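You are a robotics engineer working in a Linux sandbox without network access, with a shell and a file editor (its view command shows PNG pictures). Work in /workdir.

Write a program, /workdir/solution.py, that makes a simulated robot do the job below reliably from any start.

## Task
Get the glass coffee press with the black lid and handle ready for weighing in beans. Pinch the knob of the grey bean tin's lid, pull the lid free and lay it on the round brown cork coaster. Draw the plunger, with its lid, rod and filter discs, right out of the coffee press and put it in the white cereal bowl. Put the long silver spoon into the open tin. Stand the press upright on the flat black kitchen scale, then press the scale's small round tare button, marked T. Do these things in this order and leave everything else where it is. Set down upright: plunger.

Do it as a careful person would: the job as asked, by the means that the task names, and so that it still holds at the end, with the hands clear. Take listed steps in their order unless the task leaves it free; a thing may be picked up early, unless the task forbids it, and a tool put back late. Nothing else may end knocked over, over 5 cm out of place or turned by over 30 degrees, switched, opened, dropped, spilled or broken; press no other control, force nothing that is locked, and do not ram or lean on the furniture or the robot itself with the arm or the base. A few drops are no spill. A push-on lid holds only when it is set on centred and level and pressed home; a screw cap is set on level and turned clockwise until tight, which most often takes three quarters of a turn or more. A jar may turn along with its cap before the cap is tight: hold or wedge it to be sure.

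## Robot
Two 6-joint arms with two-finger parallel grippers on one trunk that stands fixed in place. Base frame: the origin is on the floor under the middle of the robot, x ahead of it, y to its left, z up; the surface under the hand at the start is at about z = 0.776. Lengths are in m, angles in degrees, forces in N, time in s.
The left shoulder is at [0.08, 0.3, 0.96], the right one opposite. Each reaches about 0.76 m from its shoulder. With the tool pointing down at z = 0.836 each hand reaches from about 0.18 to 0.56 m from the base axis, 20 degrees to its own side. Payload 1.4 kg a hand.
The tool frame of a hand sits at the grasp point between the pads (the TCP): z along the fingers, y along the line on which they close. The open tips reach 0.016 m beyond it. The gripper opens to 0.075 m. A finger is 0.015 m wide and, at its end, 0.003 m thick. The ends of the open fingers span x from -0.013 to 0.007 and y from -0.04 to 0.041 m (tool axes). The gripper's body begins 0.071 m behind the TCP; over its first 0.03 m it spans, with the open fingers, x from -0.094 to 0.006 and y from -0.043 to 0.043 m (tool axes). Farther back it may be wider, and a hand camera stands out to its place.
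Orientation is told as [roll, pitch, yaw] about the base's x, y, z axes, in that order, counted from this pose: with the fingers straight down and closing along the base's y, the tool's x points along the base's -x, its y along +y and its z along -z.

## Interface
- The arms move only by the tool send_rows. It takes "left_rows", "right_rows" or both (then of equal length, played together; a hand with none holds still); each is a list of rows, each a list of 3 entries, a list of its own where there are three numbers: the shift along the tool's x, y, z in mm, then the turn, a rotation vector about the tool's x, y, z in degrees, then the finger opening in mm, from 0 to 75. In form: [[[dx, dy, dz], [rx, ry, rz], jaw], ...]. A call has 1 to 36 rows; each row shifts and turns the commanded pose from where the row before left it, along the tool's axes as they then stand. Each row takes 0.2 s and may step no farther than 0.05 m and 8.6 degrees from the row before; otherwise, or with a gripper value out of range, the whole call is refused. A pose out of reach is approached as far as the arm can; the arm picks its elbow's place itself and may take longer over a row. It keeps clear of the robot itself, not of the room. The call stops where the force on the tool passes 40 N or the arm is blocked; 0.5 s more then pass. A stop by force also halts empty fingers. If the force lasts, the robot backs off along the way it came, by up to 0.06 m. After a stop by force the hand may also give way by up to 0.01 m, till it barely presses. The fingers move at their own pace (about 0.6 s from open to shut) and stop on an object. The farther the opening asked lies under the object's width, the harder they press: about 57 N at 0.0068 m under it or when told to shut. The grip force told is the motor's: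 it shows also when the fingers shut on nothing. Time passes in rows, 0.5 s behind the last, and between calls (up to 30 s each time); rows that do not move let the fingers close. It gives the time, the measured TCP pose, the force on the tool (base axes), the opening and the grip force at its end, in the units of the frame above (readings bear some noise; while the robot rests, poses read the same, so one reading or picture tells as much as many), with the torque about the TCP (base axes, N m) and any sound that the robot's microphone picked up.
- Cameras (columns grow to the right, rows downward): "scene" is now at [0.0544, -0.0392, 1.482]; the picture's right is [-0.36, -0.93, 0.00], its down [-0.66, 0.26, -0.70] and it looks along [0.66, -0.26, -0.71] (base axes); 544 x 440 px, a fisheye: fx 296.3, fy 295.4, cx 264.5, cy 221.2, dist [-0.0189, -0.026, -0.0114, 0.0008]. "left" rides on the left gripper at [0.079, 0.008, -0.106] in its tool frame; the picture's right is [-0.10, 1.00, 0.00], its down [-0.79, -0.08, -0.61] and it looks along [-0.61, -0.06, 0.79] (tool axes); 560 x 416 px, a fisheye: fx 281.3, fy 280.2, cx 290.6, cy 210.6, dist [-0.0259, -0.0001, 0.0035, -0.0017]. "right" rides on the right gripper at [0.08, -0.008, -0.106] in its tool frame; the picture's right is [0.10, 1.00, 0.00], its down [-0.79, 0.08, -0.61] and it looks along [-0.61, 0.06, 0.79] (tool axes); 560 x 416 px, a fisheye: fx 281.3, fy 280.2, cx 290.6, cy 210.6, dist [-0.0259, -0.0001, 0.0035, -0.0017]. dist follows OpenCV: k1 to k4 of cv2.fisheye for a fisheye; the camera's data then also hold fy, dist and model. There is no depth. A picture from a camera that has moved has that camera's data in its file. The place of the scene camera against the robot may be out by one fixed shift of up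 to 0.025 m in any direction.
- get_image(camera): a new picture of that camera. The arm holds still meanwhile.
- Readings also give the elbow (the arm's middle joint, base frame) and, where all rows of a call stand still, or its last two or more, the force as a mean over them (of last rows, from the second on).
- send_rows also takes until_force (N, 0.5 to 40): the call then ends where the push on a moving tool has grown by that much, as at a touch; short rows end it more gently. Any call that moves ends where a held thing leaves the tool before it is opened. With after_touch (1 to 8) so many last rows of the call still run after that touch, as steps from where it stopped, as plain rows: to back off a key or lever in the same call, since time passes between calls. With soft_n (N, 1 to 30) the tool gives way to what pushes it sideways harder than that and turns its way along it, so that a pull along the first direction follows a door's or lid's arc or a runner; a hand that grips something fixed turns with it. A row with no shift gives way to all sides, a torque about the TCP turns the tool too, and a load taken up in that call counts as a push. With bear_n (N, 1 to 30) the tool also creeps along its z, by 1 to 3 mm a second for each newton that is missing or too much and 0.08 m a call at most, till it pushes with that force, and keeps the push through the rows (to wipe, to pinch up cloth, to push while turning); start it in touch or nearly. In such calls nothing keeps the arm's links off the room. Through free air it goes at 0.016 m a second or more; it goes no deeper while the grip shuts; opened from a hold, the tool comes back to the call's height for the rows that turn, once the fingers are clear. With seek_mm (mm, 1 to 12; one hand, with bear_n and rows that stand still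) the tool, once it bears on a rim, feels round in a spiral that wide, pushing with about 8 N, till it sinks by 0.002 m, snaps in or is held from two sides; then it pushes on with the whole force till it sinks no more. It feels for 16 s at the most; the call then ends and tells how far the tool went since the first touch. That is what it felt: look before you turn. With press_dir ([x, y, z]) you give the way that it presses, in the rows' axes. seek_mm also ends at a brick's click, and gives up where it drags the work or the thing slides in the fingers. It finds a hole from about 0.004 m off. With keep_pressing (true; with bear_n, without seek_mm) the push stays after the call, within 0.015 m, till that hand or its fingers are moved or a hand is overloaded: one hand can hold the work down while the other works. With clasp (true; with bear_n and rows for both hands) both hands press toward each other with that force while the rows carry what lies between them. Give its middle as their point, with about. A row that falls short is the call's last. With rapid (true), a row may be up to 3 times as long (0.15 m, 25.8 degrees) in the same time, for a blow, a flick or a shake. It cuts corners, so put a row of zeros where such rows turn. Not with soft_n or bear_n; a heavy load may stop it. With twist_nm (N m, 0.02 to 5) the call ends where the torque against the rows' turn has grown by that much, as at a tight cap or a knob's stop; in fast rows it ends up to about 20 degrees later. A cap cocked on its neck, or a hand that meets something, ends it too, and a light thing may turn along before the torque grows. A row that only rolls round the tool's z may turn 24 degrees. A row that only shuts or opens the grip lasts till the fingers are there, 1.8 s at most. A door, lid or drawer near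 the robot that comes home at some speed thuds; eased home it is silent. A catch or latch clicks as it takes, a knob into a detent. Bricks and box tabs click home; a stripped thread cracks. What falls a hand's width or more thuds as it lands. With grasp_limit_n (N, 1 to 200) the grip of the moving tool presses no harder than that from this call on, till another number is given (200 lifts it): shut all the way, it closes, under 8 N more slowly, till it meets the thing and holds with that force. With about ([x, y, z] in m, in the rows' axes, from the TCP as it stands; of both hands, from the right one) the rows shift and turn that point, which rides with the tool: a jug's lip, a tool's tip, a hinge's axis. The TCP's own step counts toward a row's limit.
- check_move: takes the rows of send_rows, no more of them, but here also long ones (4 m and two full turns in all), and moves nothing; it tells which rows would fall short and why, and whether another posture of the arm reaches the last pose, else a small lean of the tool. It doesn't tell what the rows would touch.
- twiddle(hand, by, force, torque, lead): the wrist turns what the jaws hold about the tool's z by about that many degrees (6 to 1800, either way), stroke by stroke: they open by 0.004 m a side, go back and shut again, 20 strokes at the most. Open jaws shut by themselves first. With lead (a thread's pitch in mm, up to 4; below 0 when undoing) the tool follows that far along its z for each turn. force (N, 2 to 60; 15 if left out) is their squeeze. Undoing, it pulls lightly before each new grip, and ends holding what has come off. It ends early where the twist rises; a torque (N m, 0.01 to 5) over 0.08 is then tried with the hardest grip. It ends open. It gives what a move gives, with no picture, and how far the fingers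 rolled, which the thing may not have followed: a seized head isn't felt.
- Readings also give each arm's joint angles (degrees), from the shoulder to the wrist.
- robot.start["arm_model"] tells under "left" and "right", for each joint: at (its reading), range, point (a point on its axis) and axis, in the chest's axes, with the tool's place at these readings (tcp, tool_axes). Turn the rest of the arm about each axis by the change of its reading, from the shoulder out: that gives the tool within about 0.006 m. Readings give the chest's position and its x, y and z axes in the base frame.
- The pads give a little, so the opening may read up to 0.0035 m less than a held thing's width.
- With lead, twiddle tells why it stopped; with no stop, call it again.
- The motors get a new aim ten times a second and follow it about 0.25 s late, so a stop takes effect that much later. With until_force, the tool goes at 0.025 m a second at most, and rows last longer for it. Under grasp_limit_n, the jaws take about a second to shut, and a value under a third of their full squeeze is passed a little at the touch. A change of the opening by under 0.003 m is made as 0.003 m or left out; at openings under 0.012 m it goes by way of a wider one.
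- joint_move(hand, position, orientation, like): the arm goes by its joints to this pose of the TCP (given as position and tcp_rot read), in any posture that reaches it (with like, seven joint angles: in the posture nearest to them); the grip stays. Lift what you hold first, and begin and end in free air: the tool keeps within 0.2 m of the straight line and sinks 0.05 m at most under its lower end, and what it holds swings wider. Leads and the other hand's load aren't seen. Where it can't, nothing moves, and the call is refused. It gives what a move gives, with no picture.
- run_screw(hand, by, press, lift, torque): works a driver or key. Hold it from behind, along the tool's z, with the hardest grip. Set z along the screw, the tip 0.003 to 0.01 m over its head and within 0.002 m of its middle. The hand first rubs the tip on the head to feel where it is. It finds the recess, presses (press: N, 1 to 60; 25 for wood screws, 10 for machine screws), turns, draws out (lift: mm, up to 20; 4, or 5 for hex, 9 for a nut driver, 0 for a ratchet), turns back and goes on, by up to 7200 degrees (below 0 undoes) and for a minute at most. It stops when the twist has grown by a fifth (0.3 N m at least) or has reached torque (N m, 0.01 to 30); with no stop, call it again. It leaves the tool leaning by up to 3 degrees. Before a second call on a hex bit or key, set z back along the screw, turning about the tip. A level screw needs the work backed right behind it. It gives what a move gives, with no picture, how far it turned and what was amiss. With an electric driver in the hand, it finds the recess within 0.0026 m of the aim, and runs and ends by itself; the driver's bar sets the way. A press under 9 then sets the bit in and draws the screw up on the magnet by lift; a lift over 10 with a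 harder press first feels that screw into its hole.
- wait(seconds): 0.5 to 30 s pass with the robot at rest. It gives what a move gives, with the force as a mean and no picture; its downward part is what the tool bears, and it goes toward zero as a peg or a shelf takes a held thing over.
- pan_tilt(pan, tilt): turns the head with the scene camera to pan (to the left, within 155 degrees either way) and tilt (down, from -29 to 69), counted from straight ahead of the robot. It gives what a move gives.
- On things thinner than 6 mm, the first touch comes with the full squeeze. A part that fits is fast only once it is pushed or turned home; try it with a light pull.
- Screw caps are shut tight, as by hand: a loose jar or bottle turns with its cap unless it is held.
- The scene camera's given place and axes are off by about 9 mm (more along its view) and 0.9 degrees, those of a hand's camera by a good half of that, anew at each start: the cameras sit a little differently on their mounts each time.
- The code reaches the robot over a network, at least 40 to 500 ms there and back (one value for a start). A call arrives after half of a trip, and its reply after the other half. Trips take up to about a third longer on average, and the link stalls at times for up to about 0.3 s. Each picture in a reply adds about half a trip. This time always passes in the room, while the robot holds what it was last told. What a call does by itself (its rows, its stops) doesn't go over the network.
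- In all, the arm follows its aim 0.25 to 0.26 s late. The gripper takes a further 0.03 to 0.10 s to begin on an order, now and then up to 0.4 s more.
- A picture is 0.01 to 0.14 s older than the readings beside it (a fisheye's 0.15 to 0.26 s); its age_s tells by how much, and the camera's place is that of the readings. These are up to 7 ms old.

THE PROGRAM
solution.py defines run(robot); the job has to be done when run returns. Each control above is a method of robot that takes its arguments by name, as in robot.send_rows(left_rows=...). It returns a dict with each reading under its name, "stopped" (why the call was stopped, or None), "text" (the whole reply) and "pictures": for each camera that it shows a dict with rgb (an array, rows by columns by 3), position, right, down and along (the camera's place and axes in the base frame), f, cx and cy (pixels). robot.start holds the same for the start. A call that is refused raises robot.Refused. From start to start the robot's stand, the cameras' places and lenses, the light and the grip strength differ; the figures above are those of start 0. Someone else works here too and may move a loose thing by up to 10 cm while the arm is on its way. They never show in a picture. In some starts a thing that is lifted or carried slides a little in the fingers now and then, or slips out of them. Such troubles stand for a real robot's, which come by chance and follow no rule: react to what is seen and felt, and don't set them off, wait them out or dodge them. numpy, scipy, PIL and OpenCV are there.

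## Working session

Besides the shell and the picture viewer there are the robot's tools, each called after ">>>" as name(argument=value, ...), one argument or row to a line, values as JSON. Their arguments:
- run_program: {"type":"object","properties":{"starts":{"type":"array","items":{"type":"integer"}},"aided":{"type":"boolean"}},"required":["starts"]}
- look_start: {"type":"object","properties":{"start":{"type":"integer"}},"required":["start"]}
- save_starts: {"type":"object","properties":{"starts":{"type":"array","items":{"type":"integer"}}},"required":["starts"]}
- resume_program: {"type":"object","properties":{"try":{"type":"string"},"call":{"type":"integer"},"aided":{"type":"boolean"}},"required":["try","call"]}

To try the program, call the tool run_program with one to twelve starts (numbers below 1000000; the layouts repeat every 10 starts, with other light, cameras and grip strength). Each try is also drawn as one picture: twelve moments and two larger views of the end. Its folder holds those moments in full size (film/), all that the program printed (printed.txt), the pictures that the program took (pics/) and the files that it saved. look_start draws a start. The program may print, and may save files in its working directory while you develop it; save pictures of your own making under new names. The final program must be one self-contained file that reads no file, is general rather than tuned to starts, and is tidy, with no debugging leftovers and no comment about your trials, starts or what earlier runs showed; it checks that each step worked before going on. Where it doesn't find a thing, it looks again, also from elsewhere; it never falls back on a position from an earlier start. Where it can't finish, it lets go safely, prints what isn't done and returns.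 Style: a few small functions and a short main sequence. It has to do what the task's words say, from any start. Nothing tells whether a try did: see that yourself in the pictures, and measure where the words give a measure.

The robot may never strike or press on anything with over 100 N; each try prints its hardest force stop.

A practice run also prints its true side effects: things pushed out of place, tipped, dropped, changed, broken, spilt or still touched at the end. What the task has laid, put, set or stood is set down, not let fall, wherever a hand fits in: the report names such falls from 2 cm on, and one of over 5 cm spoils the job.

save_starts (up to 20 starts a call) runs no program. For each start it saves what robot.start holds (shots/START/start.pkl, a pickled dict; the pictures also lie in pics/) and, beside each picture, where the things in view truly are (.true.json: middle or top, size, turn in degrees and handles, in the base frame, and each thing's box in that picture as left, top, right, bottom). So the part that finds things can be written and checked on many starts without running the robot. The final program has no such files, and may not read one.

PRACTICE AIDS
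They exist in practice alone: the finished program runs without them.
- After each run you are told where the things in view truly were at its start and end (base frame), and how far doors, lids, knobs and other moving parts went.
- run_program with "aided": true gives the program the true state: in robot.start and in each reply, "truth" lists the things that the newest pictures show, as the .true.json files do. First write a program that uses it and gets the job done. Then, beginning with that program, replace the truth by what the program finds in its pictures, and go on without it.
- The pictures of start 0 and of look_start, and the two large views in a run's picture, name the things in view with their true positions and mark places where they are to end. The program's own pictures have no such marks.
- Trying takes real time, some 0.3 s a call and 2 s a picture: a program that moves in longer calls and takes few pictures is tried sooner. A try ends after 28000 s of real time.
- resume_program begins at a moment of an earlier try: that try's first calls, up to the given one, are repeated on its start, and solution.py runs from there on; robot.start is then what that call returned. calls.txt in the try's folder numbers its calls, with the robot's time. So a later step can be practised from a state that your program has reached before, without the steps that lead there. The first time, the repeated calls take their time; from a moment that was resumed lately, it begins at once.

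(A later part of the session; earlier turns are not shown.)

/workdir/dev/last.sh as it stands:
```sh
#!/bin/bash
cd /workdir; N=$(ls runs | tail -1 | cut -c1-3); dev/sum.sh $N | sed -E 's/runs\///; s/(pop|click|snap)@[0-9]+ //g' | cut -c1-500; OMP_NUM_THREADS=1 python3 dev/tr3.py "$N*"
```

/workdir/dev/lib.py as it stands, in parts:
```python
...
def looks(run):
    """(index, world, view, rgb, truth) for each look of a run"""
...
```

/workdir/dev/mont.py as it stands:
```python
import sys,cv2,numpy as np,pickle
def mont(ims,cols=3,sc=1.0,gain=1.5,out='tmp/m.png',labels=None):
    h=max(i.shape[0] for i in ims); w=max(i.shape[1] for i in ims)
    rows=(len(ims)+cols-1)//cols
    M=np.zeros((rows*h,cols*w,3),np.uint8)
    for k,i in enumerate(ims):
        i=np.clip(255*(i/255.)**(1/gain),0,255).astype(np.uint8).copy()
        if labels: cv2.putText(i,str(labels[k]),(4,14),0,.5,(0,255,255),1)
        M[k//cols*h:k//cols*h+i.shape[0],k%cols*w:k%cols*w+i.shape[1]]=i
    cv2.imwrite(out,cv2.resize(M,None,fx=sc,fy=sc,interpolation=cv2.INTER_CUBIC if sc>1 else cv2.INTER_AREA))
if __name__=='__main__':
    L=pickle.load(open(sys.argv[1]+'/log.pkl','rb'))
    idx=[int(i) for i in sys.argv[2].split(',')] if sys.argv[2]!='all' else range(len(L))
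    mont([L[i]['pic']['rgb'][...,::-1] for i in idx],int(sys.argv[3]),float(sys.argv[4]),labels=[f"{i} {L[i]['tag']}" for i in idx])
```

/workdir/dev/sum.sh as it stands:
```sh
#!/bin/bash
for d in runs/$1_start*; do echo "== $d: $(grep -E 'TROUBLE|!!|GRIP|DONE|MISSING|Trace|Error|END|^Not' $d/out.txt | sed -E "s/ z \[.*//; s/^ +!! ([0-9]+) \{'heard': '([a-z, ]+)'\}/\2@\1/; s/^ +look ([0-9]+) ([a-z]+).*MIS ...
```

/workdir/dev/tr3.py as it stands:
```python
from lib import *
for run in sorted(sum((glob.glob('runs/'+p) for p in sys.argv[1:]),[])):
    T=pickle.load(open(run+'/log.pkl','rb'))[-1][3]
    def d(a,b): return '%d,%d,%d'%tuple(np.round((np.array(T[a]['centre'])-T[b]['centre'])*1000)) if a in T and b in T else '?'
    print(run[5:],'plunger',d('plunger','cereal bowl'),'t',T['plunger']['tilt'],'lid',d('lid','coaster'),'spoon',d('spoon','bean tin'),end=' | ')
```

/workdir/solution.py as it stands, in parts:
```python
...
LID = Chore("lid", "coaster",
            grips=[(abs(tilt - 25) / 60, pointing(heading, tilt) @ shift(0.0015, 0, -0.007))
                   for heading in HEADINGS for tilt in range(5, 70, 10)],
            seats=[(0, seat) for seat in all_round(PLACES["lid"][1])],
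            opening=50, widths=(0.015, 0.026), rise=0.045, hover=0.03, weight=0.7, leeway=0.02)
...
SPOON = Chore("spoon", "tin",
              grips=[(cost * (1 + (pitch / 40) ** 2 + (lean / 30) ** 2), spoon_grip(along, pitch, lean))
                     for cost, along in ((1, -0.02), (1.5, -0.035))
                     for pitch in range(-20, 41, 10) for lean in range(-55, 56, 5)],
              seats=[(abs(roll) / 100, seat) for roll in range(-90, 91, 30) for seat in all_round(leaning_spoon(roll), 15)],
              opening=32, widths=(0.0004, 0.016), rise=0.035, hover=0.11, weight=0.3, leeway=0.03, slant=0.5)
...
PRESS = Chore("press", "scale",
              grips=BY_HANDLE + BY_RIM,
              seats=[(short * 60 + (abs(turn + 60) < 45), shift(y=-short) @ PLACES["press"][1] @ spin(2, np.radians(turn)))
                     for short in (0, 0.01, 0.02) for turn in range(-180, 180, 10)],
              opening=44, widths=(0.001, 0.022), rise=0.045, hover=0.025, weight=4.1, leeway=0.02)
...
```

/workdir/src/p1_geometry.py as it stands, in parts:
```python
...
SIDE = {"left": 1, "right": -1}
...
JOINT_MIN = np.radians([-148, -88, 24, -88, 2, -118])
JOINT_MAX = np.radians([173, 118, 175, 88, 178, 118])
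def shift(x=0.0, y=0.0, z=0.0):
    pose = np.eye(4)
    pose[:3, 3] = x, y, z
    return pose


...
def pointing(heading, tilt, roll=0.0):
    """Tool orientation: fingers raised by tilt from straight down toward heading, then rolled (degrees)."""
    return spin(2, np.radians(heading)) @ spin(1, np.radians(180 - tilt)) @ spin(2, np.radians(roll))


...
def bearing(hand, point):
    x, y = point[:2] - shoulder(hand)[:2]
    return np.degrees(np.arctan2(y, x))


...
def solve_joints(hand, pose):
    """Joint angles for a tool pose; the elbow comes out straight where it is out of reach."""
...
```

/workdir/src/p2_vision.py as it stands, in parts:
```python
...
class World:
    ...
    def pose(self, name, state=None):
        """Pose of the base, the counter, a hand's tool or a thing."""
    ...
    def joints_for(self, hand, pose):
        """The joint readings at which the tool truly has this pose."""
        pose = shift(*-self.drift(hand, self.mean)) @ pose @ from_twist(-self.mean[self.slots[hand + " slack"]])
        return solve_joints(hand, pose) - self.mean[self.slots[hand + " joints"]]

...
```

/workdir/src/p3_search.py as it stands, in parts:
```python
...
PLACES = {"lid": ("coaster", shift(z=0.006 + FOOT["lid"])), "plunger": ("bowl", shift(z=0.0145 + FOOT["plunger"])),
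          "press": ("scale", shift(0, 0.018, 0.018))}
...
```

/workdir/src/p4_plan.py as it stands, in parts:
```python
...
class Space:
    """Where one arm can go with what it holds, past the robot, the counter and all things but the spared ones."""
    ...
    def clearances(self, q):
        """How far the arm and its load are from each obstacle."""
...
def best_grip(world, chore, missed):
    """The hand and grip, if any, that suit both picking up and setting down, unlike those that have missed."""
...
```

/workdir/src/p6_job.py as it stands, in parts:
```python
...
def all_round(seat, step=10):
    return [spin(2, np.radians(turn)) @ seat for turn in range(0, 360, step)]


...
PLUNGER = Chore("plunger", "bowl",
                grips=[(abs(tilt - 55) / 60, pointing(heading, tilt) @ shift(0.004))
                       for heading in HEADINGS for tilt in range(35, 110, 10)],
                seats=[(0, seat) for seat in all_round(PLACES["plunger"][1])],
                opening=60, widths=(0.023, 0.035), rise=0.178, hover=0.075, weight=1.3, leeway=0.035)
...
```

>>> run_program(
  starts=[223,103],
  aided=true,
)

```text
start 223: the program ran to its end; ended at 418 s after 194 calls; force stops 0; side effects: none; picture: runs/036_start223/film.png
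truly, at the start (base frame, m): bean tin middle [0.491, 0.282, 0.827], turned -51.0 degrees; plunger middle [0.631, 0.112, 0.905], turned -51.0 degrees; cereal bowl middle [0.768, -0.008, 0.816], turned -51.0 degrees; spoon middle [0.471, 0.434, 0.791], turned -51.0 degrees; coffee press middle [0.648, 0.092, 0.868], turned -51.0 degrees; kitchen scale pan top [0.77, 0.317, 0.8], turned -51.0 degrees; clear plastic bag middle [0.232, 0.755, 0.783], its own corners [[0.028, 0.772, 0.784], [0.263, 0.548, 0.783], [0.441, 0.734, 0.785], [0.206, 0.959, 0.784]], 100% lying open; coaster middle [0.349, 0.321, 0.785], turned -51.0 degrees; saucer middle [0.011, 0.917, 0.792], turned 29.0 degrees; lid middle [0.491, 0.282, 0.88], turned -51.0 degrees
truly, at the end (base frame, m): bean tin middle [0.491, 0.283, 0.827], turned -51.0 degrees; plunger middle [0.767, -0.008, 0.898], turned -70.0 degrees; cereal bowl middle [0.768, -0.008, 0.816], turned -51.0 degrees; spoon middle [0.52, 0.285, 0.858], turned 180.0 degrees; coffee press middle [0.754, 0.298, 0.886], turned -142.0 degrees; kitchen scale pan top [0.77, 0.317, 0.8], turned -51.0 degrees; kitchen scale tare button middle [0.725, 0.209, 0.801], slid to -0.0 (shut 0.0, open 0.002); lid middle [0.351, 0.322, 0.81], turned -41.0 degrees; coaster middle [0.35, 0.321, 0.785], turned -51.0 degrees; clear plastic bag middle [0.232, 0.755, 0.783], its own corners [[0.028, 0.772, 0.784], [0.263, 0.548, 0.783], [0.441, 0.734, 0.785], [0.206, 0.959, 0.784]], 100% lying open
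truly, parts that move: kitchen scale tare button slides from 0 (shut) to 2 (open) mm: -0 at the start, -0 to 2 on the way, -0 at the end; kettle switch turns from 0 (shut) to 14 (open) degrees: 0 at the start, 0 to 0 on the way, 0 at the end; kettle lid turns from 0 (shut) to 82 (open) degrees: -0 at the start, -0 to -0 on the way, -0 at the end; top cutlery unit drawer slides from 0 (shut) to 437 (open) mm: 0 at the start, 0 to 0 on the way, 0 at the end; second cutlery unit drawer slides from 0 (shut) to 437 (open) mm: 0 at the start, 0 to 0 on the way, 0 at the end

start 103: the program ran to its end; ended at 91 s after 53 calls; force stops 0; side effects: none; picture: runs/036_start103/film.png
truly, at the start (base frame, m): bean tin middle [0.491, 0.282, 0.826], turned -51.0 degrees; plunger middle [0.631, 0.112, 0.905], turned -51.0 degrees; cereal bowl middle [0.768, -0.008, 0.815], turned -51.0 degrees; spoon middle [0.471, 0.434, 0.79], turned -51.0 degrees; coffee press middle [0.648, 0.092, 0.868], turned -51.0 degrees; kitchen scale pan top [0.77, 0.317, 0.799], turned -51.0 degrees; kitchen scale tare button middle [0.725, 0.209, 0.8], slid to -0.0 (shut 0.0, open 0.002); clear plastic bag middle [0.232, 0.755, 0.782], its own corners [[0.028, 0.772, 0.783], [0.263, 0.548, 0.783], [0.441, 0.734, 0.784], [0.206, 0.959, 0.783]], 100% lying open; coaster middle [0.349, 0.321, 0.784], turned -51.0 degrees; saucer middle [0.011, 0.917, 0.792], turned 29.0 degrees; lid middle [0.491, 0.282, 0.879], turned -51.0 degrees
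truly, at the end (base frame, m): bean tin middle [0.491, 0.282, 0.826], turned -51.0 degrees; plunger middle [0.631, 0.112, 0.905], turned -51.0 degrees; cereal bowl middle [0.768, -0.008, 0.815], turned -51.0 degrees; spoon middle [0.471, 0.434, 0.79], turned -51.0 degrees; coffee press middle [0.648, 0.092, 0.868], turned -51.0 degrees; kitchen scale pan top [0.77, 0.317, 0.799], turned -51.0 degrees; lid middle [0.352, 0.324, 0.809], turned -40.0 degrees; coaster middle [0.35, 0.321, 0.784], turned -50.0 degrees; clear plastic bag middle [0.232, 0.755, 0.782], its own corners [[0.028, 0.772, 0.783], [0.263, 0.548, 0.783], [0.441, 0.734, 0.784], [0.206, 0.959, 0.783]], 100% lying open
truly, parts that move: kitchen scale tare button slides from 0 (shut) to 2 (open) mm: -0 at the start, -0 to -0 on the way, -0 at the end
```

```bash
cd /workdir && dev/last.sh; grep -A28 "GRIP plunger" runs/036_start223/out.txt | cut -c1-190 | head -40; cat > dev/t43.py <<'E'
from lib import *
w=list(looks('runs/036_start103'))[-1][1]
print({n:np.round(w.pose(n)[:3,3],3).tolist() for n in w.things})
ch=PLUNGER
for h in SIDE:
  here=Space(w,h,23,['plunger','press']); there=Space(w,h,23,['plunger']); th=w.pose('plunger')
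  def why(sp,P):
    q=solve_joints(h,shift(*-sp.drift)@P)-sp.offsets; room=np.minimum(q-JOINT_MIN,JOINT_MAX-q); c=sp.clearances(q)
    return 'j%d:%.0f c%d:%.0f'%(room.argmin(),np.degrees(room.min()),c.argmin(),c.min()*1000)
  for tilt in (65,75,85,95,105,115):
    g=pointing(bearing(h,th[:3,3]),tilt)@shift(.004); P=shift(*th[:3,3])@g
    B=w.pose('bowl')@PLACES['plunger'][1]; Q=shift(*B[:3,3])@pointing(bearing(h,B[:3,3]),tilt)@shift(.004)
    print(h,tilt,why(here,P),why(here,shift(z=ch.rise)@P),'|',why(there,Q),why(there,shift(z=.075)@Q))
E
OMP_NUM_THREADS=1 python3 dev/t43.py
```

```text
== 036_start103: l [lid] T: no arm reaches both the plunger and the bowl Not done (no arm reaches both the plunger and the bowl): standing the plunger in the bowl; putting the spoon in the tin; END cpu 20 
== 036_start223: l [lid] r [plunger] l [spoon] r l [press] [tare] END cpu 38 
036_start103 plunger -137,120,90 t 0 lid 2,3,25 spoon -20,152,-36 | 036_start223 plunger -1,0,82 t 1 lid 1,1,25 spoon 29,2,31 | GRIP plunger right z [0.   0.97 0.26] turn 0.0 cpu 15
      route room 90/99 obst 34 up 0.00 0.04 cpu 0.1
    . reach 42 r 90.9 err [-1  0 -4] 0.7 lag [ 0.1 -0.6 -0.1  1.   0.8 -0.4] Fz 4.9 w 0.0598 q [ 31  43 118 -86  82   2]
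  look 9 right right:0.91/107 plunger:0.73/88(3,-6,0) press:0.74/81(3,-7,0 y0) 
      route room 41/44 obst 25 up 0.00 0.09 cpu 0.0
    . reach 44 r 95.2 err [-1  0  3] 0.3 lag [-0.1 -1.2  0.7  0.  -0.1  0.1] Fz 1.5 w 0.0598 q [ 36  48  98 -75  87   1]
  look 10 right right:0.86/107 plunger:0.86/54(5,-6,0) press:0.57/80(5,-7,0 y0) 
    . move 46 r 99.0 err [ 0 -1  1] 0.1 lag [ 0.1 -1.   0.9 -0.7  0.3 -0.2] Fz 0.3 w 0.0598 q [ 35  55  81 -65  85   2]
    . settle 46 r 99.0 err [ 0 -1  1] 0.1 lag [ 0.1 -1.   0.9 -0.7  0.3 -0.2] Fz 0.3 w 0.0598 q [ 35  55  81 -65  85   2]
    . set_jaw 47 r 101.0 0 lag [ 0.1 -0.6  0.8 -0.9  0.1 -0.3] Fz 1.3 w 0.0304 q [ 35  55  81 -66  85   2]
    . bear 48 r 102.5 1.3 lag [ 0.1 -0.   1.1  0.9  0.1 -0.2] Fz -0.5 w 0.0304 q [ 35  55  81 -66  85   2]
    . move 49 r 109.7 err [ 2  0 -9] 0.7 lag [-0.1  1.6  1.5  0.9 -0.  -0.2] Fz -3.4 w 0.0304 q [ 35  42  63 -34  85   2]
    . set_jaw 50 r 111.4 0 lag [-0.1  1.6  1.5  0.9 -0.  -0.2] Fz -3.9 w 0.0304 q [ 35  42  63 -34  85   2]
  look 11 right plunger:0.90/76(10,-7,0) 
      route room 41/51 obst 27 up 0.00 0.10 cpu 0.0
    . reach 52 r 116.7 err [ 1 -2  6] 0.9 lag [ 0.1 -0.   0.5  1.9 -0.3  0.1] Fz 0.5 w 0.0304 q [ 23  64  47 -40  92   0]
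  look 12 right plunger:0.92/76(12,-7,-1) 
  look 13 scene lid:0.71/134(2,-2,0) plunger:0.98/21(11,-9,-1) press:0.85/194(5,-6,0 y0) scale:0.72/111(7,-5,-1 y0) tin:0.57/95(4,-4,-1) bowl:0.67/50(7,-9,-1) 
    . move 55 r 119.9 err [-1  2  2] 0.3 lag [-0.1 -0.1  0.7  1.5  0.3 -0.2] Fz -1.0 w 0.0304 q [ 23  65  45 -38  92   0]
    . move 56 r 123.4 err [ 1 -1  2] 0.2 lag [ 0.  -0.2 -0.1  2.8  0.1  0.1] Fz 0.3 w 0.0304 q [ 23  69  50 -48  92   0]
    . settle 56 r 123.4 err [ 1 -1  2] 0.2 lag [ 0.  -0.2 -0.1  2.8  0.1  0.1] Fz 0.3 w 0.0304 q [ 23  69  50 -48  92   0]
    . move 57 r 125.4 err [-1  1  5] 0.5 lag [-0.1 -0.4  0.2  2.  -0.1  0.2] Fz -0.1 w 0.0304 q [ 23  71  50 -50  92   0]
    . bear 58 r 127.6 -2.5 lag [-0.1 -2.  -0.9 -3.2 -0.2  0.3] Fz 3.3 w 0.0304 q [ 23  71  51 -51  92   0]
    . bed_in 59 r 133.6 None lag [ 0.  -1.8 -0.8 -4.1  0.3  0.1] Fz 3.8 w 0.0304 q [ 23  71  51 -51  92   0]
  look 14 right plunger:0.90/76(8,-7,-5) 
    . bear 61 r 136.2 0.0 lag [-0.1 -0.6  0.1 -1.1  0.2 -0. ] Fz 0.4 w 0.0304 q [ 23  71  51 -52  92   0]
    . set_jaw 63 r 139.5 30.9 lag [-0.1  0.   0.1 -0.3 -0.   0. ] Fz 1.9 w 0.0304 q [ 23  71  51 -52  92   0]
    . set_jaw 64 r 141.5 34.4 lag [ 0.   0.1  0.  -0.3  0.1 -0. ] Fz -0.3 w 0.0343 q [ 23  71  51 -52  92   0]
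    . set_jaw 65 r 143.5 60 lag [ 0.   0.1  0.  -0.3  0.1 -0. ] Fz -0.4 w 0.0605 q [ 23  71  51 -52  92   0]
{'lid': [0.362, 0.318, 0.826], 'plunger': [0.643, 0.102, 0.997], 'press': [0.643, 0.103, 0.781], 'scale': [0.773, 0.299, 0.781], 'tin': [0.503, 0.275, 0.781], 'coaster': [0.36, 0.316, 0.781], 'bowl': [0.784, -0.021, 0.781]}
left 65 j2:58 c14:84 j2:-9 c14:83 | j2:-9 c25:-3 j2:-9 c33:28
left 75 j3:69 c20:81 j2:28 c14:85 | j2:-9 c25:-18 j2:-9 c33:6
left 85 j3:50 c20:72 j2:48 c14:88 | j2:-9 c25:-12 j2:-9 c33:-7
left 95 j3:31 c20:71 j2:61 c14:89 | j2:-9 c26:-19 j2:-9 c33:-3
left 105 j3:14 c0:69 j3:48 c14:89 | j2:-9 c29:-18 j2:-9 c26:-13
left 115 j3:-2 c20:54 j3:30 c14:87 | j2:-9 c33:-38 j2:-9 c28:-21
right 65 j2:-10 c15:88 j2:-10 c15:82 | j2:-10 c28:59 j2:-10 c15:86
right 75 j2:29 c15:82 j2:-10 c15:83 | j2:-10 c27:66 j2:-10 c15:87
right 85 j2:42 c15:82 j2:-10 c15:83 | j2:-10 c17:61 j2:-10 c15:89
right 95 j3:46 c15:82 j2:16 c15:82 | j2:-2 c17:28 j2:-10 c28:72
right 105 j3:30 c0:69 j2:30 c15:82 | j2:2 c17:1 j2:-10 c28:52
right 115 j3:17 c0:55 j2:34 c15:82 | j2:-10 c17:-20 j2:-10 c28:42
```

```bash
cd /workdir && cat > dev/t44.py <<'E'
from lib import *
w=list(looks('runs/036_start103'))[-1][1]
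for d in (.004,.008,.01,.012,.015):
    PLUNGER.seats=[(400*s,seat) for s in (0,d) for seat in all_round(shift(s)@PLACES['plunger'][1])]
    t=time.time(); r=best_grip(w,PLUNGER,[]); print(d,r and (r[0],np.round(r[1][:3,2],2)),time.time()-t)
E
OMP_NUM_THREADS=1 python3 dev/t44.py
```

```text
0.004 None 0.1932539939880371
0.008 None 0.19428586959838867
0.01 None 0.19457387924194336
0.012 None 0.1912243366241455
0.015 None 0.19753813743591309
```

```bash
cd /workdir && cat >> dev/t44.py <<'E'
w2=list(looks('runs/036_start223'))[8][1]
for u in (w,w2):
  h='right'; there=Space(u,h,23,['plunger']); print(np.round(there.drift*1000),np.round(np.degrees(there.offsets),1),np.round(u.pose('bowl')[:3,3],3))
  B=u.pose('bowl')@PLACES['plunger'][1]; b=np.radians(bearing(h,B[:3,3]))
  for tilt in (85,95,105):
    o=[]
    for d in (0,.005,.01,.015,.02,.025):
      Q=shift(-d*np.cos(b),-d*np.sin(b))@shift(*B[:3,3])@pointing(np.degrees(b),tilt)@shift(.004)
      o.append('%d/%d'%tuple(np.degrees(u.joints_for(h,P)[2]) for P in (Q,shift(z=.075)@Q)))
    print(tilt,*o)
E
OMP_NUM_THREADS=1 python3 dev/t44.py | tail -8
```

```text
[0. 0. 0.] [0. 0. 0. 0. 0. 0.] [ 0.784 -0.021  0.781]
85 13/13 13/13 13/13 27/13 34/13 40/13
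95 21/13 31/13 37/13 42/27 46/34 50/39
105 26/13 34/23 39/32 44/38 48/42 51/47
[0. 0. 0.] [0. 0. 0. 0. 0. 0.] [ 0.775 -0.022  0.781]
85 13/13 25/13 33/13 39/13 43/13 47/26
95 36/13 41/25 45/33 49/38 53/43 56/47
105 38/30 43/37 47/42 50/46 54/49 57/53
```

```bash
cd /workdir && cat > dev/force_back.py <<'E'
_sd=set_down; _ONCE=set()
def set_down(rig,chore):
    if any(chore is c for c in (LID,PLUNGER,SPOON,PRESS)) and chore.thing not in _ONCE:
        _ONCE.add(chore.thing); print('TROUBLE forced'); return False
    r=_sd(rig,chore); print('DONE set%s%s'%(chore.place,'' if r else 'failed')); return r
E
cat src/p*.py dev/debug.py dev/force_back.py > solution.py
```

```text
(no output)
```

>>> run_program(
  starts=[226,227,95],
  aided=true,
)

```text
start 226: the program ran to its end; ended at 439 s after 253 calls; force stops 0; side effects: none; picture: runs/037_start226/film.png
truly, at the start (base frame, m): bean tin middle [0.435, 0.138, 0.824], turned -91.0 degrees; plunger middle [0.43, -0.082, 0.902], turned -91.0 degrees; cereal bowl middle [0.456, -0.262, 0.813], turned -91.0 degrees; spoon middle [0.518, 0.267, 0.788], turned -91.0 degrees; coffee press middle [0.429, -0.108, 0.866], turned -91.0 degrees; kitchen scale pan top [0.669, -0.017, 0.797], turned -91.0 degrees; kitchen scale tare button middle [0.564, -0.07, 0.798], slid to -0.0 (shut 0.0, open 0.002); coaster middle [0.352, 0.26, 0.782], turned -91.0 degrees; lid middle [0.435, 0.138, 0.877], turned -91.0 degrees; mug middle [0.45, -0.512, 0.827], turned -151.0 degrees; top cutlery unit drawer middle [0.522, -0.407, 0.66], slid to 0.0 (shut 0.0, open 0.437); kettle middle [0.658, -0.429, 0.893], turned -111.0 degrees; kettle base middle [0.669, -0.4, 0.791], turned -111.0 degrees;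 kettle lid middle [0.668, -0.403, 0.994], turned to -0.0 degrees (shut 0.0, open 82.0); second cutlery unit drawer middle [0.522, -0.407, 0.531], slid to 0.0 (shut 0.0, open 0.437); mug middle [0.386, -0.699, 0.827], turned -91.0 degrees
truly, at the end (base frame, m): bean tin middle [0.435, 0.135, 0.824], turned -91.0 degrees; plunger middle [0.458, -0.262, 0.896], turned -111.0 degrees; cereal bowl middle [0.456, -0.262, 0.813], turned -91.0 degrees; spoon middle [0.459, 0.119, 0.855], turned 151.0 degrees; coffee press middle [0.431, -0.108, 0.866], turned -91.0 degrees; kitchen scale pan top [0.669, -0.017, 0.797], turned -91.0 degrees; kettle switch middle [0.559, -0.417, 0.817], turned to 0.0 degrees (shut 0.0, open 14.0); kitchen scale middle [0.651, -0.016, 0.788], turned -91.0 degrees; top cutlery unit drawer middle [0.522, -0.407, 0.66], slid to 0.0 (shut 0.0, open 0.437); mug middle [0.45, -0.512, 0.827], turned -151.0 degrees; kettle middle [0.658, -0.429, 0.893], turned -111.0 degrees; kettle base middle [0.669, -0.4, 0.791], turned -111.0 degrees; kettle lid middle [0.668, -0.403, 0.994], turned to -0.0 degrees (shut 0.0, open 82.0); lid middle [0.355, 0.26, 0.807], turned -77.0 degrees; coaster middle [0.354, 0.264, 0.782], turned -91.0 degrees; second cutlery unit drawer middle [0.522, -0.407, 0.531], slid to 0.0 (shut 0.0, open 0.437)
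truly, parts that move: kitchen scale tare button slides from 0 (shut) to 2 (open) mm: -0 at the start, -0 to -0 on the way, -0 at the end; top cutlery unit drawer slides from 0 (shut) to 437 (open) mm: 0 at the start, 0 to 0 on the way, 0 at the end; kettle lid turns from 0 (shut) to 82 (open) degrees: -0 at the start, -0 to -0 on the way, -0 at the end; second cutlery unit drawer slides from 0 (shut) to 437 (open) mm: 0 at the start, 0 to 0 on the way, 0 at the end; microwave door turns from 0 (shut) to 100 (open) degrees: 0 at the start, 0 to 0 on the way, 0 at the end; kettle switch turns from 0 (shut) to 14 (open) degrees: 0 at the start, 0 to 0 on the way, 0 at the end

start 227: the program ran to its end; ended at 592 s after 334 calls; force stops 0; side effects: none; picture: runs/037_start227/film.png
truly, at the start (base frame, m): bean tin middle [0.494, 0.117, 0.81], turned -88.0 degrees; plunger middle [0.502, -0.103, 0.888], turned -88.0 degrees; cereal bowl middle [0.538, -0.282, 0.799], turned -88.0 degrees; spoon middle [0.57, 0.25, 0.774], turned -88.0 degrees; coffee press middle [0.503, -0.13, 0.851], turned -88.0 degrees; kitchen scale pan top [0.737, -0.025, 0.783], turned -88.0 degrees; kitchen scale tare button middle [0.635, -0.083, 0.784], slid to -0.0 (shut 0.0, open 0.002); coaster middle [0.405, 0.234, 0.768], turned -88.0 degrees; lid middle [0.494, 0.117, 0.863], turned -88.0 degrees; mug middle [0.546, -0.532, 0.812], turned -148.0 degrees; top cutlery unit drawer middle [0.612, -0.423, 0.645], slid to 0.0 (shut 0.0, open 0.437); kettle middle [0.749, -0.437, 0.879], turned -108.0 degrees; kettle lid middle [0.758, -0.411, 0.979], turned to -0.0 degrees (shut 0.0, open 82.0); kettle base middle [0.759, -0.407, 0.776], turned -108.0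 degrees; clear plastic bag middle [0.576, 0.649, 0.765], its own corners [[0.423, 0.787, 0.767], [0.474, 0.466, 0.766], [0.729, 0.507, 0.767], [0.678, 0.828, 0.767]], 100% lying open; mug middle [0.493, -0.722, 0.812], turned -88.0 degrees
truly, at the end (base frame, m): bean tin middle [0.47, 0.14, 0.81], turned -95.0 degrees; plunger middle [0.534, -0.27, 0.88], turned -121.0 degrees; cereal bowl middle [0.54, -0.28, 0.799], turned -86.0 degrees; spoon middle [0.615, 0.075, 0.774], turned 173.0 degrees; coffee press middle [0.742, -0.053, 0.869], turned -88.0 degrees; kitchen scale pan top [0.737, -0.025, 0.783], turned -88.0 degrees; kitchen scale tare button middle [0.635, -0.083, 0.784], slid to -0.0 (shut 0.0, open 0.002); mug middle [0.493, -0.722, 0.812], turned -88.0 degrees; lid middle [0.408, 0.234, 0.793], turned -69.0 degrees; mug middle [0.546, -0.532, 0.812], turned -148.0 degrees; coaster middle [0.406, 0.233, 0.768], turned -88.0 degrees
truly, parts that move: kitchen scale tare button slides from 0 (shut) to 2 (open) mm: -0 at the start, -0 to 2 on the way, -0 at the end; top cutlery unit drawer slides from 0 (shut) to 437 (open) mm: 0 at the start, 0 to 0 on the way, 0 at the end; kettle lid turns from 0 (shut) to 82 (open) degrees: -0 at the start, -0 to -0 on the way, -0 at the end; kettle switch turns from 0 (shut) to 14 (open) degrees: 0 at the start, 0 to 0 on the way, 0 at the end; dry goods cupboard door turns from 0 (shut) to 90 (open) degrees: 0 at the start, 0 to 0 on the way, 0 at the end; second cutlery unit drawer slides from 0 (shut) to 437 (open) mm: 0 at the start, 0 to 0 on the way, 0 at the end

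start 95: the program ran to its end; ended at 1309 s after 561 calls; force stops 5, the hardest at 40 N; side effects: none; picture: runs/037_start95/film.png
truly, at the start (base frame, m): bean tin middle [0.591, -0.162, 0.827], turned -91.0 degrees; plunger middle [0.586, -0.382, 0.906], turned -91.0 degrees; cereal bowl middle [0.612, -0.563, 0.816], turned -91.0 degrees; spoon middle [0.674, -0.034, 0.791], turned -91.0 degrees; coffee press middle [0.585, -0.409, 0.869], turned -91.0 degrees; kitchen scale pan top [0.825, -0.317, 0.8], turned -91.0 degrees; lid middle [0.591, -0.162, 0.88], turned -91.0 degrees; coaster middle [0.508, -0.04, 0.785], turned -91.0 degrees; clear plastic bag middle [0.702, 0.365, 0.783], its own corners [[0.558, 0.511, 0.785], [0.591, 0.188, 0.784], [0.847, 0.214, 0.785], [0.815, 0.537, 0.784]], 100% lying open; saucer middle [0.64, 0.632, 0.793], turned -11.0 degrees; kitchen scale middle [0.807, -0.317, 0.791], turned -91.0 degrees
truly, at the end (base frame, m): bean tin middle [0.592, -0.162, 0.827], turned -91.0 degrees; plunger middle [0.612, -0.564, 0.899], turned -110.0 degrees; cereal bowl middle [0.612, -0.563, 0.816], turned -91.0 degrees; spoon middle [0.712, -0.054, 0.791], turned -145.0 degrees; coffee press middle [0.585, -0.409, 0.869], turned -91.0 degrees; kitchen scale pan top [0.825, -0.317, 0.8], turned -91.0 degrees; kitchen scale tare button middle [0.72, -0.37, 0.802], slid to -0.0 (shut 0.0, open 0.002)
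truly, parts that move: kitchen scale tare button slides from 0 (shut) to 2 (open) mm: -0 at the start, -0 to -0 on the way, -0 at the end; kettle switch turns from 0 (shut) to 14 (open) degrees: 0 at the start, 0 to 0 on the way, 0 at the end; kettle lid turns from 0 (shut) to 82 (open) degrees: -0 at the start, -0 to -0 on the way, -0 at the end; top cutlery unit drawer slides from 0 (shut) to 437 (open) mm: 0 at the start, 0 to 0 on the way, 0 at the end
```

```bash
cd /workdir && dev/last.sh
```

```text
== 037_start226: l T: forced [settin] l [setcoaster] [lid] r T: forced [setpress] r [setbowl] [plunger] l T: forced [setcounter] l [settin] [spoon] r T: forced [setcounter] T: there is no free way for the right arm Not done (there is no free way for the right arm): standing the press on the scale; taring the scale T: there is no free way for the right arm END cpu 79 
== 037_start227: l T: forced [settin] l [setcoaster] [lid] r T: forced [setpress] r [setbowl] [plunger] l T: the spoon isn't where it was l T: forced [setcounter] l [settin] [spoon] r T: forced [setcounter] r [setscale] miss80scene [press] [tare] END cpu 86 
== 037_start95: r T: forced miss6right [settin] miss7scene r [setcoaster] [lid] r !!81 T: stopped in row 8 (right hand): the held thing left the tool T: the plunger slipped r T: forced [setpress] r [setbowl] [plunger] l T: forced [setcounter] l !!238 T: stopped in row 1 (left hand): the force on the tool passed its limit at 40 N (the readings are from after the stop) T: the fingers missed the spoon l !!279 T: stopped in row 1 (left hand): the force on the tool passed its limit at 40 N (the readi
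037_start226 plunger 2,0,83 t 2 lid 1,-4,25 spoon 24,-16,31 | 037_start227 plunger -6,10,81 t 12 lid 2,1,25 spoon 145,-65,-36 | 037_start95 plunger 0,-1,83 t 1 lid 2,2,25 spoon 120,108,-36 | 
```

```bash
cd /workdir && cat dev/tr.py; awk '/DONE setcounter/{c++} c>=1' runs/037_start227/out.txt | grep -v "search\|set_jaw\|settle" | cut -c1-230 | sed -n '8,90p'
```

```text
from lib import *
L=pickle.load(open(sys.argv[1]+'/log.pkl','rb')); a,b=sys.argv[2:4]; old=None
for i in range(int(sys.argv[4]),int(sys.argv[5])+1):
    c,ar,r,T=L[i]; s='%s tilt %s yaw %s'%(np.round((np.array(T[a]['centre'])-T[b]['centre'])*1000),T[a].get('tilt'),T[a]['yaw'])
    if s!=old: print(i,c,list(r.get('pictures',{})),s)
    old=s
print(T[a])
  not yet spoon
GRIP spoon left z [-0.    0.09 -1.  ] turn 0.0 cpu 64
    . reach 214 l 384.5 err [-1 -1  1] 0.3 lag [ 0.1 -0.5  0.2 -0.   0.3 -0.3] Fz 0.6 w 0.0316 q [-8 48 52 73 89 85]
  look 55 left left:0.82/118 lid:0.76/92(-4,8,1) 
  spoon True 0.72 (-3,4,-1 y-4 t0/17)
    . reach 216 l 386.6 err [ 1  0 -1] 0.4 lag [ 0.1 -0.6 -0.2 -0.1 -0.4 -0.4] Fz 1.0 w 0.0316 q [-8 52 65 55 90 86]
  look 56 left left:0.82/118 lid:0.81/40(-4,8,1) coaster:0.00/26w0.08(-1,8,0) 
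  spoon True 0.69 (-3,4,-1 y-4 t0/17)
    . move 218 l 389.6 err [ 0 -1  2] 0.4 lag [-0.1 -1.1 -0.   0.3 -0.4 -0.3] Fz 3.1 w 0.0316 q [-8 56 67 49 90 87]
    . bear 219 l 390.7 -2.5 lag [-0.1 -1.9 -0.6 -0.1 -1.  -0.1] Fz 5.1 w 0.0316 q [-8 56 67 49 90 87]
    . steer [ 0.  0. -1.] [0.5686, 0.3255, 0.7837] [2.0, -0.3, 4.7]
    . bear 225 l 403.8 0.3 lag [-0.  -1.2  0.2  1.6 -0.1 -0.2] Fz 3.2 w 0.0086 q [-8 56 68 50 90 87]
    . move 226 l 406.0 err [-3  1 -3] 0.9 lag [ 0.1  1.1  0.4  0.1 -0.   0.2] Fz -1.7 w 0.0083 q [-8 54 64 56 90 86]
  look 57 left lid:0.83/41(-4,8,1) coaster:0.01/25w0.08(-1,8,0) 
      route room 87/89 obst 14 up 0.07 0.04 cpu 0.1
    . reach 229 l 414.7 err [-1 -2 -1] 0.4 lag [-0.1 -0.4 -0.4  1.2  0.2  0.4] Fz 1.0 w 0.0018 q [ 23  16 103   0  84   0]
  look 58 left plunger:0.58/127(0,2,-1) press:0.63/151(-2,4,0 y0) scale:0.74/48(0,4,0 y0) bowl:0.23/36w0.27(-2,1,0) 
  look 59 scene lid:0.68/135(-3,8,1) plunger:0.82/96(0,2,-1) press:0.84/178(-2,4,0 y0) scale:0.80/100(0,4,0 y0) tin:0.60/69(-1,5,0) bowl:0.87/52(-2,1,0) 
    . move 232 l 416.7 err [ 1  1 -3] 0.4 lag [ 0.2  1.  -0.2  0.8  0.1 -0.5] Fz 0.6 w 0.0018 q [ 22  16 103   0  84   0]
    . move 233 l 420.9 err [ 2 -3  4] 1.2 lag [ 0.2 -0.5 -0.6  0.3 -0.3  0.2] Fz 1.2 w 0.0018 q [ 22  20 122 -24  83   1]
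    . move 235 l 423.6 err [ 2 -2  4] 1.1 lag [ 0.1 -0.6 -0.3 -0.2 -0.5  0.4] Fz 1.7 w 0.0018 q [ 22  21 124 -28  83   0]
    . bear 236 l 424.6 0.0 lag [ 0.1 -0.6 -0.3 -0.7 -0.4  0.3] Fz 1.0 w 0.0018 q [ 22  21 125 -28  83   0]
    . move 241 l 432.9 err [ 0  1 -1] 0.3 lag [ 0.   0.7 -0.4 -0.5  0.1  0.4] Fz -0.3 w 0.0318 q [ 21  11 132 -25  82   0]
  released lid(-3,8,1) plunger(0,2,-1) press(-2,4,0 y0) scale(0,4,0 y0) tin(23,-21,0) coaster(-1,8,0) bowl(-2,1,0) spoon(-103,33,83 y-22 t59/177)
  look 60 left left:0.74/119 plunger:0.67/69(0,2,-1) press:0.53/184(-2,4,0 y0) tin:0.28/59w0.30(23,-21,0) bowl:0.32/55w0.34(-2,1,0) 
DONE settin
  look 61 scene lid:0.66/135(-3,8,1) plunger:0.83/95(0,2,-1) press:0.84/178(-2,4,0 y0) scale:0.78/99(0,4,0 y0) tin:0.48/83(7,-10,0) bowl:0.92/52(-2,1,0) 
  look 62 left left:0.71/121 lid:0.71/135(-3,8,1) tin:0.22/66w0.24(7,-10,0) 
  look 63 left left:0.78/121 lid:0.70/131(-3,8,1) scale:0.57/62(0,4,0 y0) tin:0.23/85w0.24(7,-10,0) 
  look 64 left left:0.72/121 lid:0.70/132(-3,8,1) press:0.69/63(-2,4,0 y0) scale:0.68/120(0,4,0 y0) tin:0.27/85w0.28(7,-10,0) 
  look 65 left left:0.78/122 lid:0.69/118(-3,8,1) press:0.64/108(-2,4,0 y0) scale:0.75/120(0,4,0 y0) tin:0.36/87w0.37(7,-10,0) 
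DONE spoon
  look 66 scene lid:0.67/135(-3,8,1) plunger:0.84/95(0,2,-1) press:0.83/178(-2,4,0 y0) scale:0.77/99(0,4,0 y0) tin:0.72/81(-1,4,0) bowl:0.88/53(-3,1,0) 
  not yet press
GRIP press right z [ 0.    0.95 -0.31] turn 0.0 cpu 79
      route room 72/80 obst 24 up 0.00 0.08 cpu 0.1
    . reach 261 r 477.0 err [-2  2 -2] 0.4 lag [ 0.3 -0.3 -0.4  0.6 -0.1  0.1] Fz 2.6 w 0.0437 q [ 27   0 164 -52 114   7]
  look 67 right right:0.64/113 plunger:0.89/66(0,2,-1) press:0.84/206(-2,1,0 y0) tin:0.95/33(-1,4,-1) bowl:0.60/93(-2,1,0) 
    . reach 263 r 479.0 err [ 0 -1 -1] 0.3 lag [ 0.2 -0.5  0.4  0.6  0.5  0.2] Fz 2.8 w 0.0437 q [ 19  21 149 -58 107   5]
  look 68 right right:0.64/113 plunger:0.92/40(0,2,-1) press:0.70/208(-3,1,0 y0) bowl:0.48/93(-2,1,0) 
    . move 265 r 482.0 err [ 0 -1 -1] 0.1 lag [ 0.1 -0.4  0.4 -0.8  0.2  0.2] Fz 0.4 w 0.0437 q [ 17  29 139 -58 105   4]
    . bear 267 r 485.2 4.1 lag [ 0.2  0.9  1.3  4.3  0.5 -1.6] Fz -5.8 w 0.0134 q [ 17  29 139 -58 104   4]
    . move 268 r 487.6 err [-1 -1 -3] 0.4 lag [ 0.   2.1  1.8  4.4  0.4 -1.6] Fz -10.2 w 0.0134 q [ 17  19 138 -46 104   4]
  look 69 right plunger:0.90/60(0,2,-1) press:0.57/126(-3,0,0 y0) scale:0.35/31w0.39(1,4,0 y0) bowl:0.63/53(-2,1,0) 
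TROUBLE forced
    . reach 271 r 490.8 err [-1  0 -1] 0.2 lag [-0.2  2.   1.7  5.7  0.1 -1.7] Fz -6.4 w 0.0134 q [ 17  19 138 -47 105   4]
  look 70 right plunger:0.85/64(0,2,-1) press:0.56/127(-4,1,-1 y0) scale:0.42/33(1,4,0 y0) bowl:0.62/50(-2,1,0) 
  look 71 scene lid:0.64/135(-3,8,0) plunger:0.74/52(0,2,-1) press:0.72/85(-2,2,-1 y0) scale:0.74/97(1,4,0 y0) tin:0.70/84(-1,4,-1) 
    . move 274 r 492.8 err [ 0  1 -1] 0.5 lag [-0.   2.   1.   6.3  0.3 -2.2] Fz -6.1 w 0.0134 q [ 18  19 138 -47 106   4]
    . move 275 r 495.1 err [-2  0 -3] 0.7 lag [ 0.2  0.6  0.8  6.3  0.6 -2.3] Fz -1.0 w 0.0134 q [ 18  27 140 -56 105   4]
    . move 278 r 498.7 err [1 0 3] 0.6 lag [ 0.1  0.5  1.4  5.5  0.3 -1.9] Fz -0.1 w 0.0134 q [ 17  30 140 -60 105   4]
    . bear 279 r 500.3 0.0 lag [ 0.1 -0.6  0.3  0.5  0.1  0.2] Fz 0.2 w 0.0134 q [ 18  30 139 -60 106   4]
    . move 284 r 509.4 err [-1  0 -1] 0.1 lag [-0.2  0.7 -0.3  0.3 -0.4 -0.2] Fz -1.7 w 0.044 q [ 20  22 150 -62 108   5]
  released lid(-3,8,0) plunger(0,2,-1) press(-5,0,0 y0) scale(1,4,0 y0) tin(-1,4,-1) coaster(0,8,0) bowl(-2,1,0) spoon(-126,58,83 y-22 t59/177)
  look 72 right right:0.75/112 plunger:0.79/42(-1,1,-1) press:0.74/209(-4,0,0 y0) bowl:0.48/92(-2,0,0) 
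DONE setcounter
      route room 19/35 obst 24 up 0.01 0.00 cpu 1.5
  look 73 scene lid:0.62/135(-4,7,0) plunger:0.84/94(-2,1,-1) press:0.79/179(-3,1,0 y0) scale:0.76/100(0,3,-1 y0) tin:0.68/85(-2,3,-1) bowl:0.88/53(-3,0,0) 
  not yet press
GRIP press right z [ 0.    0.95 -0.31] turn 0.0 cpu 83
      route room 73/81 obst 24 up 0.00 0.08 cpu 0.1
    . reach 292 r 525.1 err [-2  1 -2] 0.5 lag [ 0.1 -0.5 -0.3  0.7 -0.3  0. ] Fz 3.2 w 0.044 q [ 26   1 165 -55 112   8]
  look 74 right right:0.74/112 plunger:0.93/58(-2,1,-1) press:0.86/203(-3,0,0 y0) tin:0.98/32(-2,3,-1) bowl:0.59/95(-3,0,0) 
    . reach 294 r 527.1 err [ 1  0 -1] 0.4 lag [ 0.2 -0.3  0.   1.   0.5  0.2] Fz 1.8 w 0.044 q [ 20  22 148 -59 108   6]
  look 75 right right:0.77/112 plunger:0.87/41(-2,1,-1) press:0.72/208(-3,0,0 y0) bowl:0.49/94(-3,0,-1) 
    . move 296 r 529.9 err [-1  0 -1] 0.3 lag [ 0.2 -0.5  0.6 -0.   0.5  0.3] Fz 2.6 w 0.044 q [ 17  30 139 -58 105   5]
    . bear 298 r 533.3 4.1 lag [-0.   1.1  1.5  4.5  0.7 -2.2] Fz -3.3 w 0.0134 q [ 17  30 139 -59 105   4]
    . move 299 r 535.7 err [-1  1 -2] 0.4 lag [-0.1  2.2  1.8  4.3  0.3 -1.7] Fz -7.5 w 0.0134 q [ 17  20 138 -48 105   4]
  look 76 right plunger:0.09/61w0.12(1,-12,0 t1/12) press:0.52/128(-3,2,2 y0) scale:0.39/35w0.43(0,3,-1 y0) bowl:0.44/52(-5,-2,-1) 
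      route room 50/66 obst 18 up 0.06 0.02 cpu 0.4
    . reach 302 r 543.3 err [ 0 -1  3] 0.2 lag [ 0.1  1.1  2.   4.8  0.5 -1.6] Fz -3.1 w 0.0134 q [ 18  67  51  -6 106   4]
  look 77 right press:0.51/122(-1,-1,5 y0) 
  look 78 scene lid:0.62/135(-4,7,0) press:0.81/76(-3,1,3 y0) scale:0.59/80(0,3,0 y0) tin:0.71/85(-2,3,-1) bowl:0.66/28(-5,-2,0) 
    . move 305 r 545.1 err [0 1 4] 0.4 lag [-0.1  1.1  1.1  5.6 -0.  -1.7] Fz -2.1 w 0.0134 q [ 18  67  52  -9 107   4]
    . move 306 r 546.7 err [0 0 1] 0.3 lag [ 0.   1.3  0.8  6.3 -0.  -1.7] Fz -2.0 w 0.0134 q [ 18  68  52 -10 107   4]
    . move 307 r 548.3 err [1 0 7] 0.5 lag [-0.   0.9  0.9  5.9 -0.  -1.7] Fz -1.5 w 0.0134 q [ 18  69  52 -12 107   4]
    . bear 308 r 549.9 0.0 lag [-0.  -1.1 -0.1  0.6 -0.3  0.3] Fz 2.9 w 0.0134 q [ 18  69  53 -12 107   4]
    . move 313 r 558.4 err [-1  1 -6] 0.4 lag [-0.1  1.  -0.1  0.1 -0.2 -0.4] Fz -0.9 w 0.044 q [ 20  57  74 -22 109   5]
  released lid(-4,7,0) plunger(1,-11,0 t1/12) press(-4,4,0 y0) scale(0,3,0 y0) tin(-2,3,-1) coaster(-1,7,0) bowl(-5,-2,0) spoon(-127,57,83 y-22 t59/177)
  look 79 right right:0.67/112 press:0.72/184(-3,3,1 y0) 
DONE setscale
  look 80 scene lid:0.69/135(-4,7,1) plunger:0.30/95w0.31(1,-11,0 t1/12) press:0.92/137(-1,2,1 y0) scale:0.62/97(0,3,0 y0) tin:0.66/85(-2,4,-1) bowl:0.75/71(-5,-2,0) MISSING
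  locate plunger True bowl plunger:0.77/96(-7,9,1 t4/12) 
```

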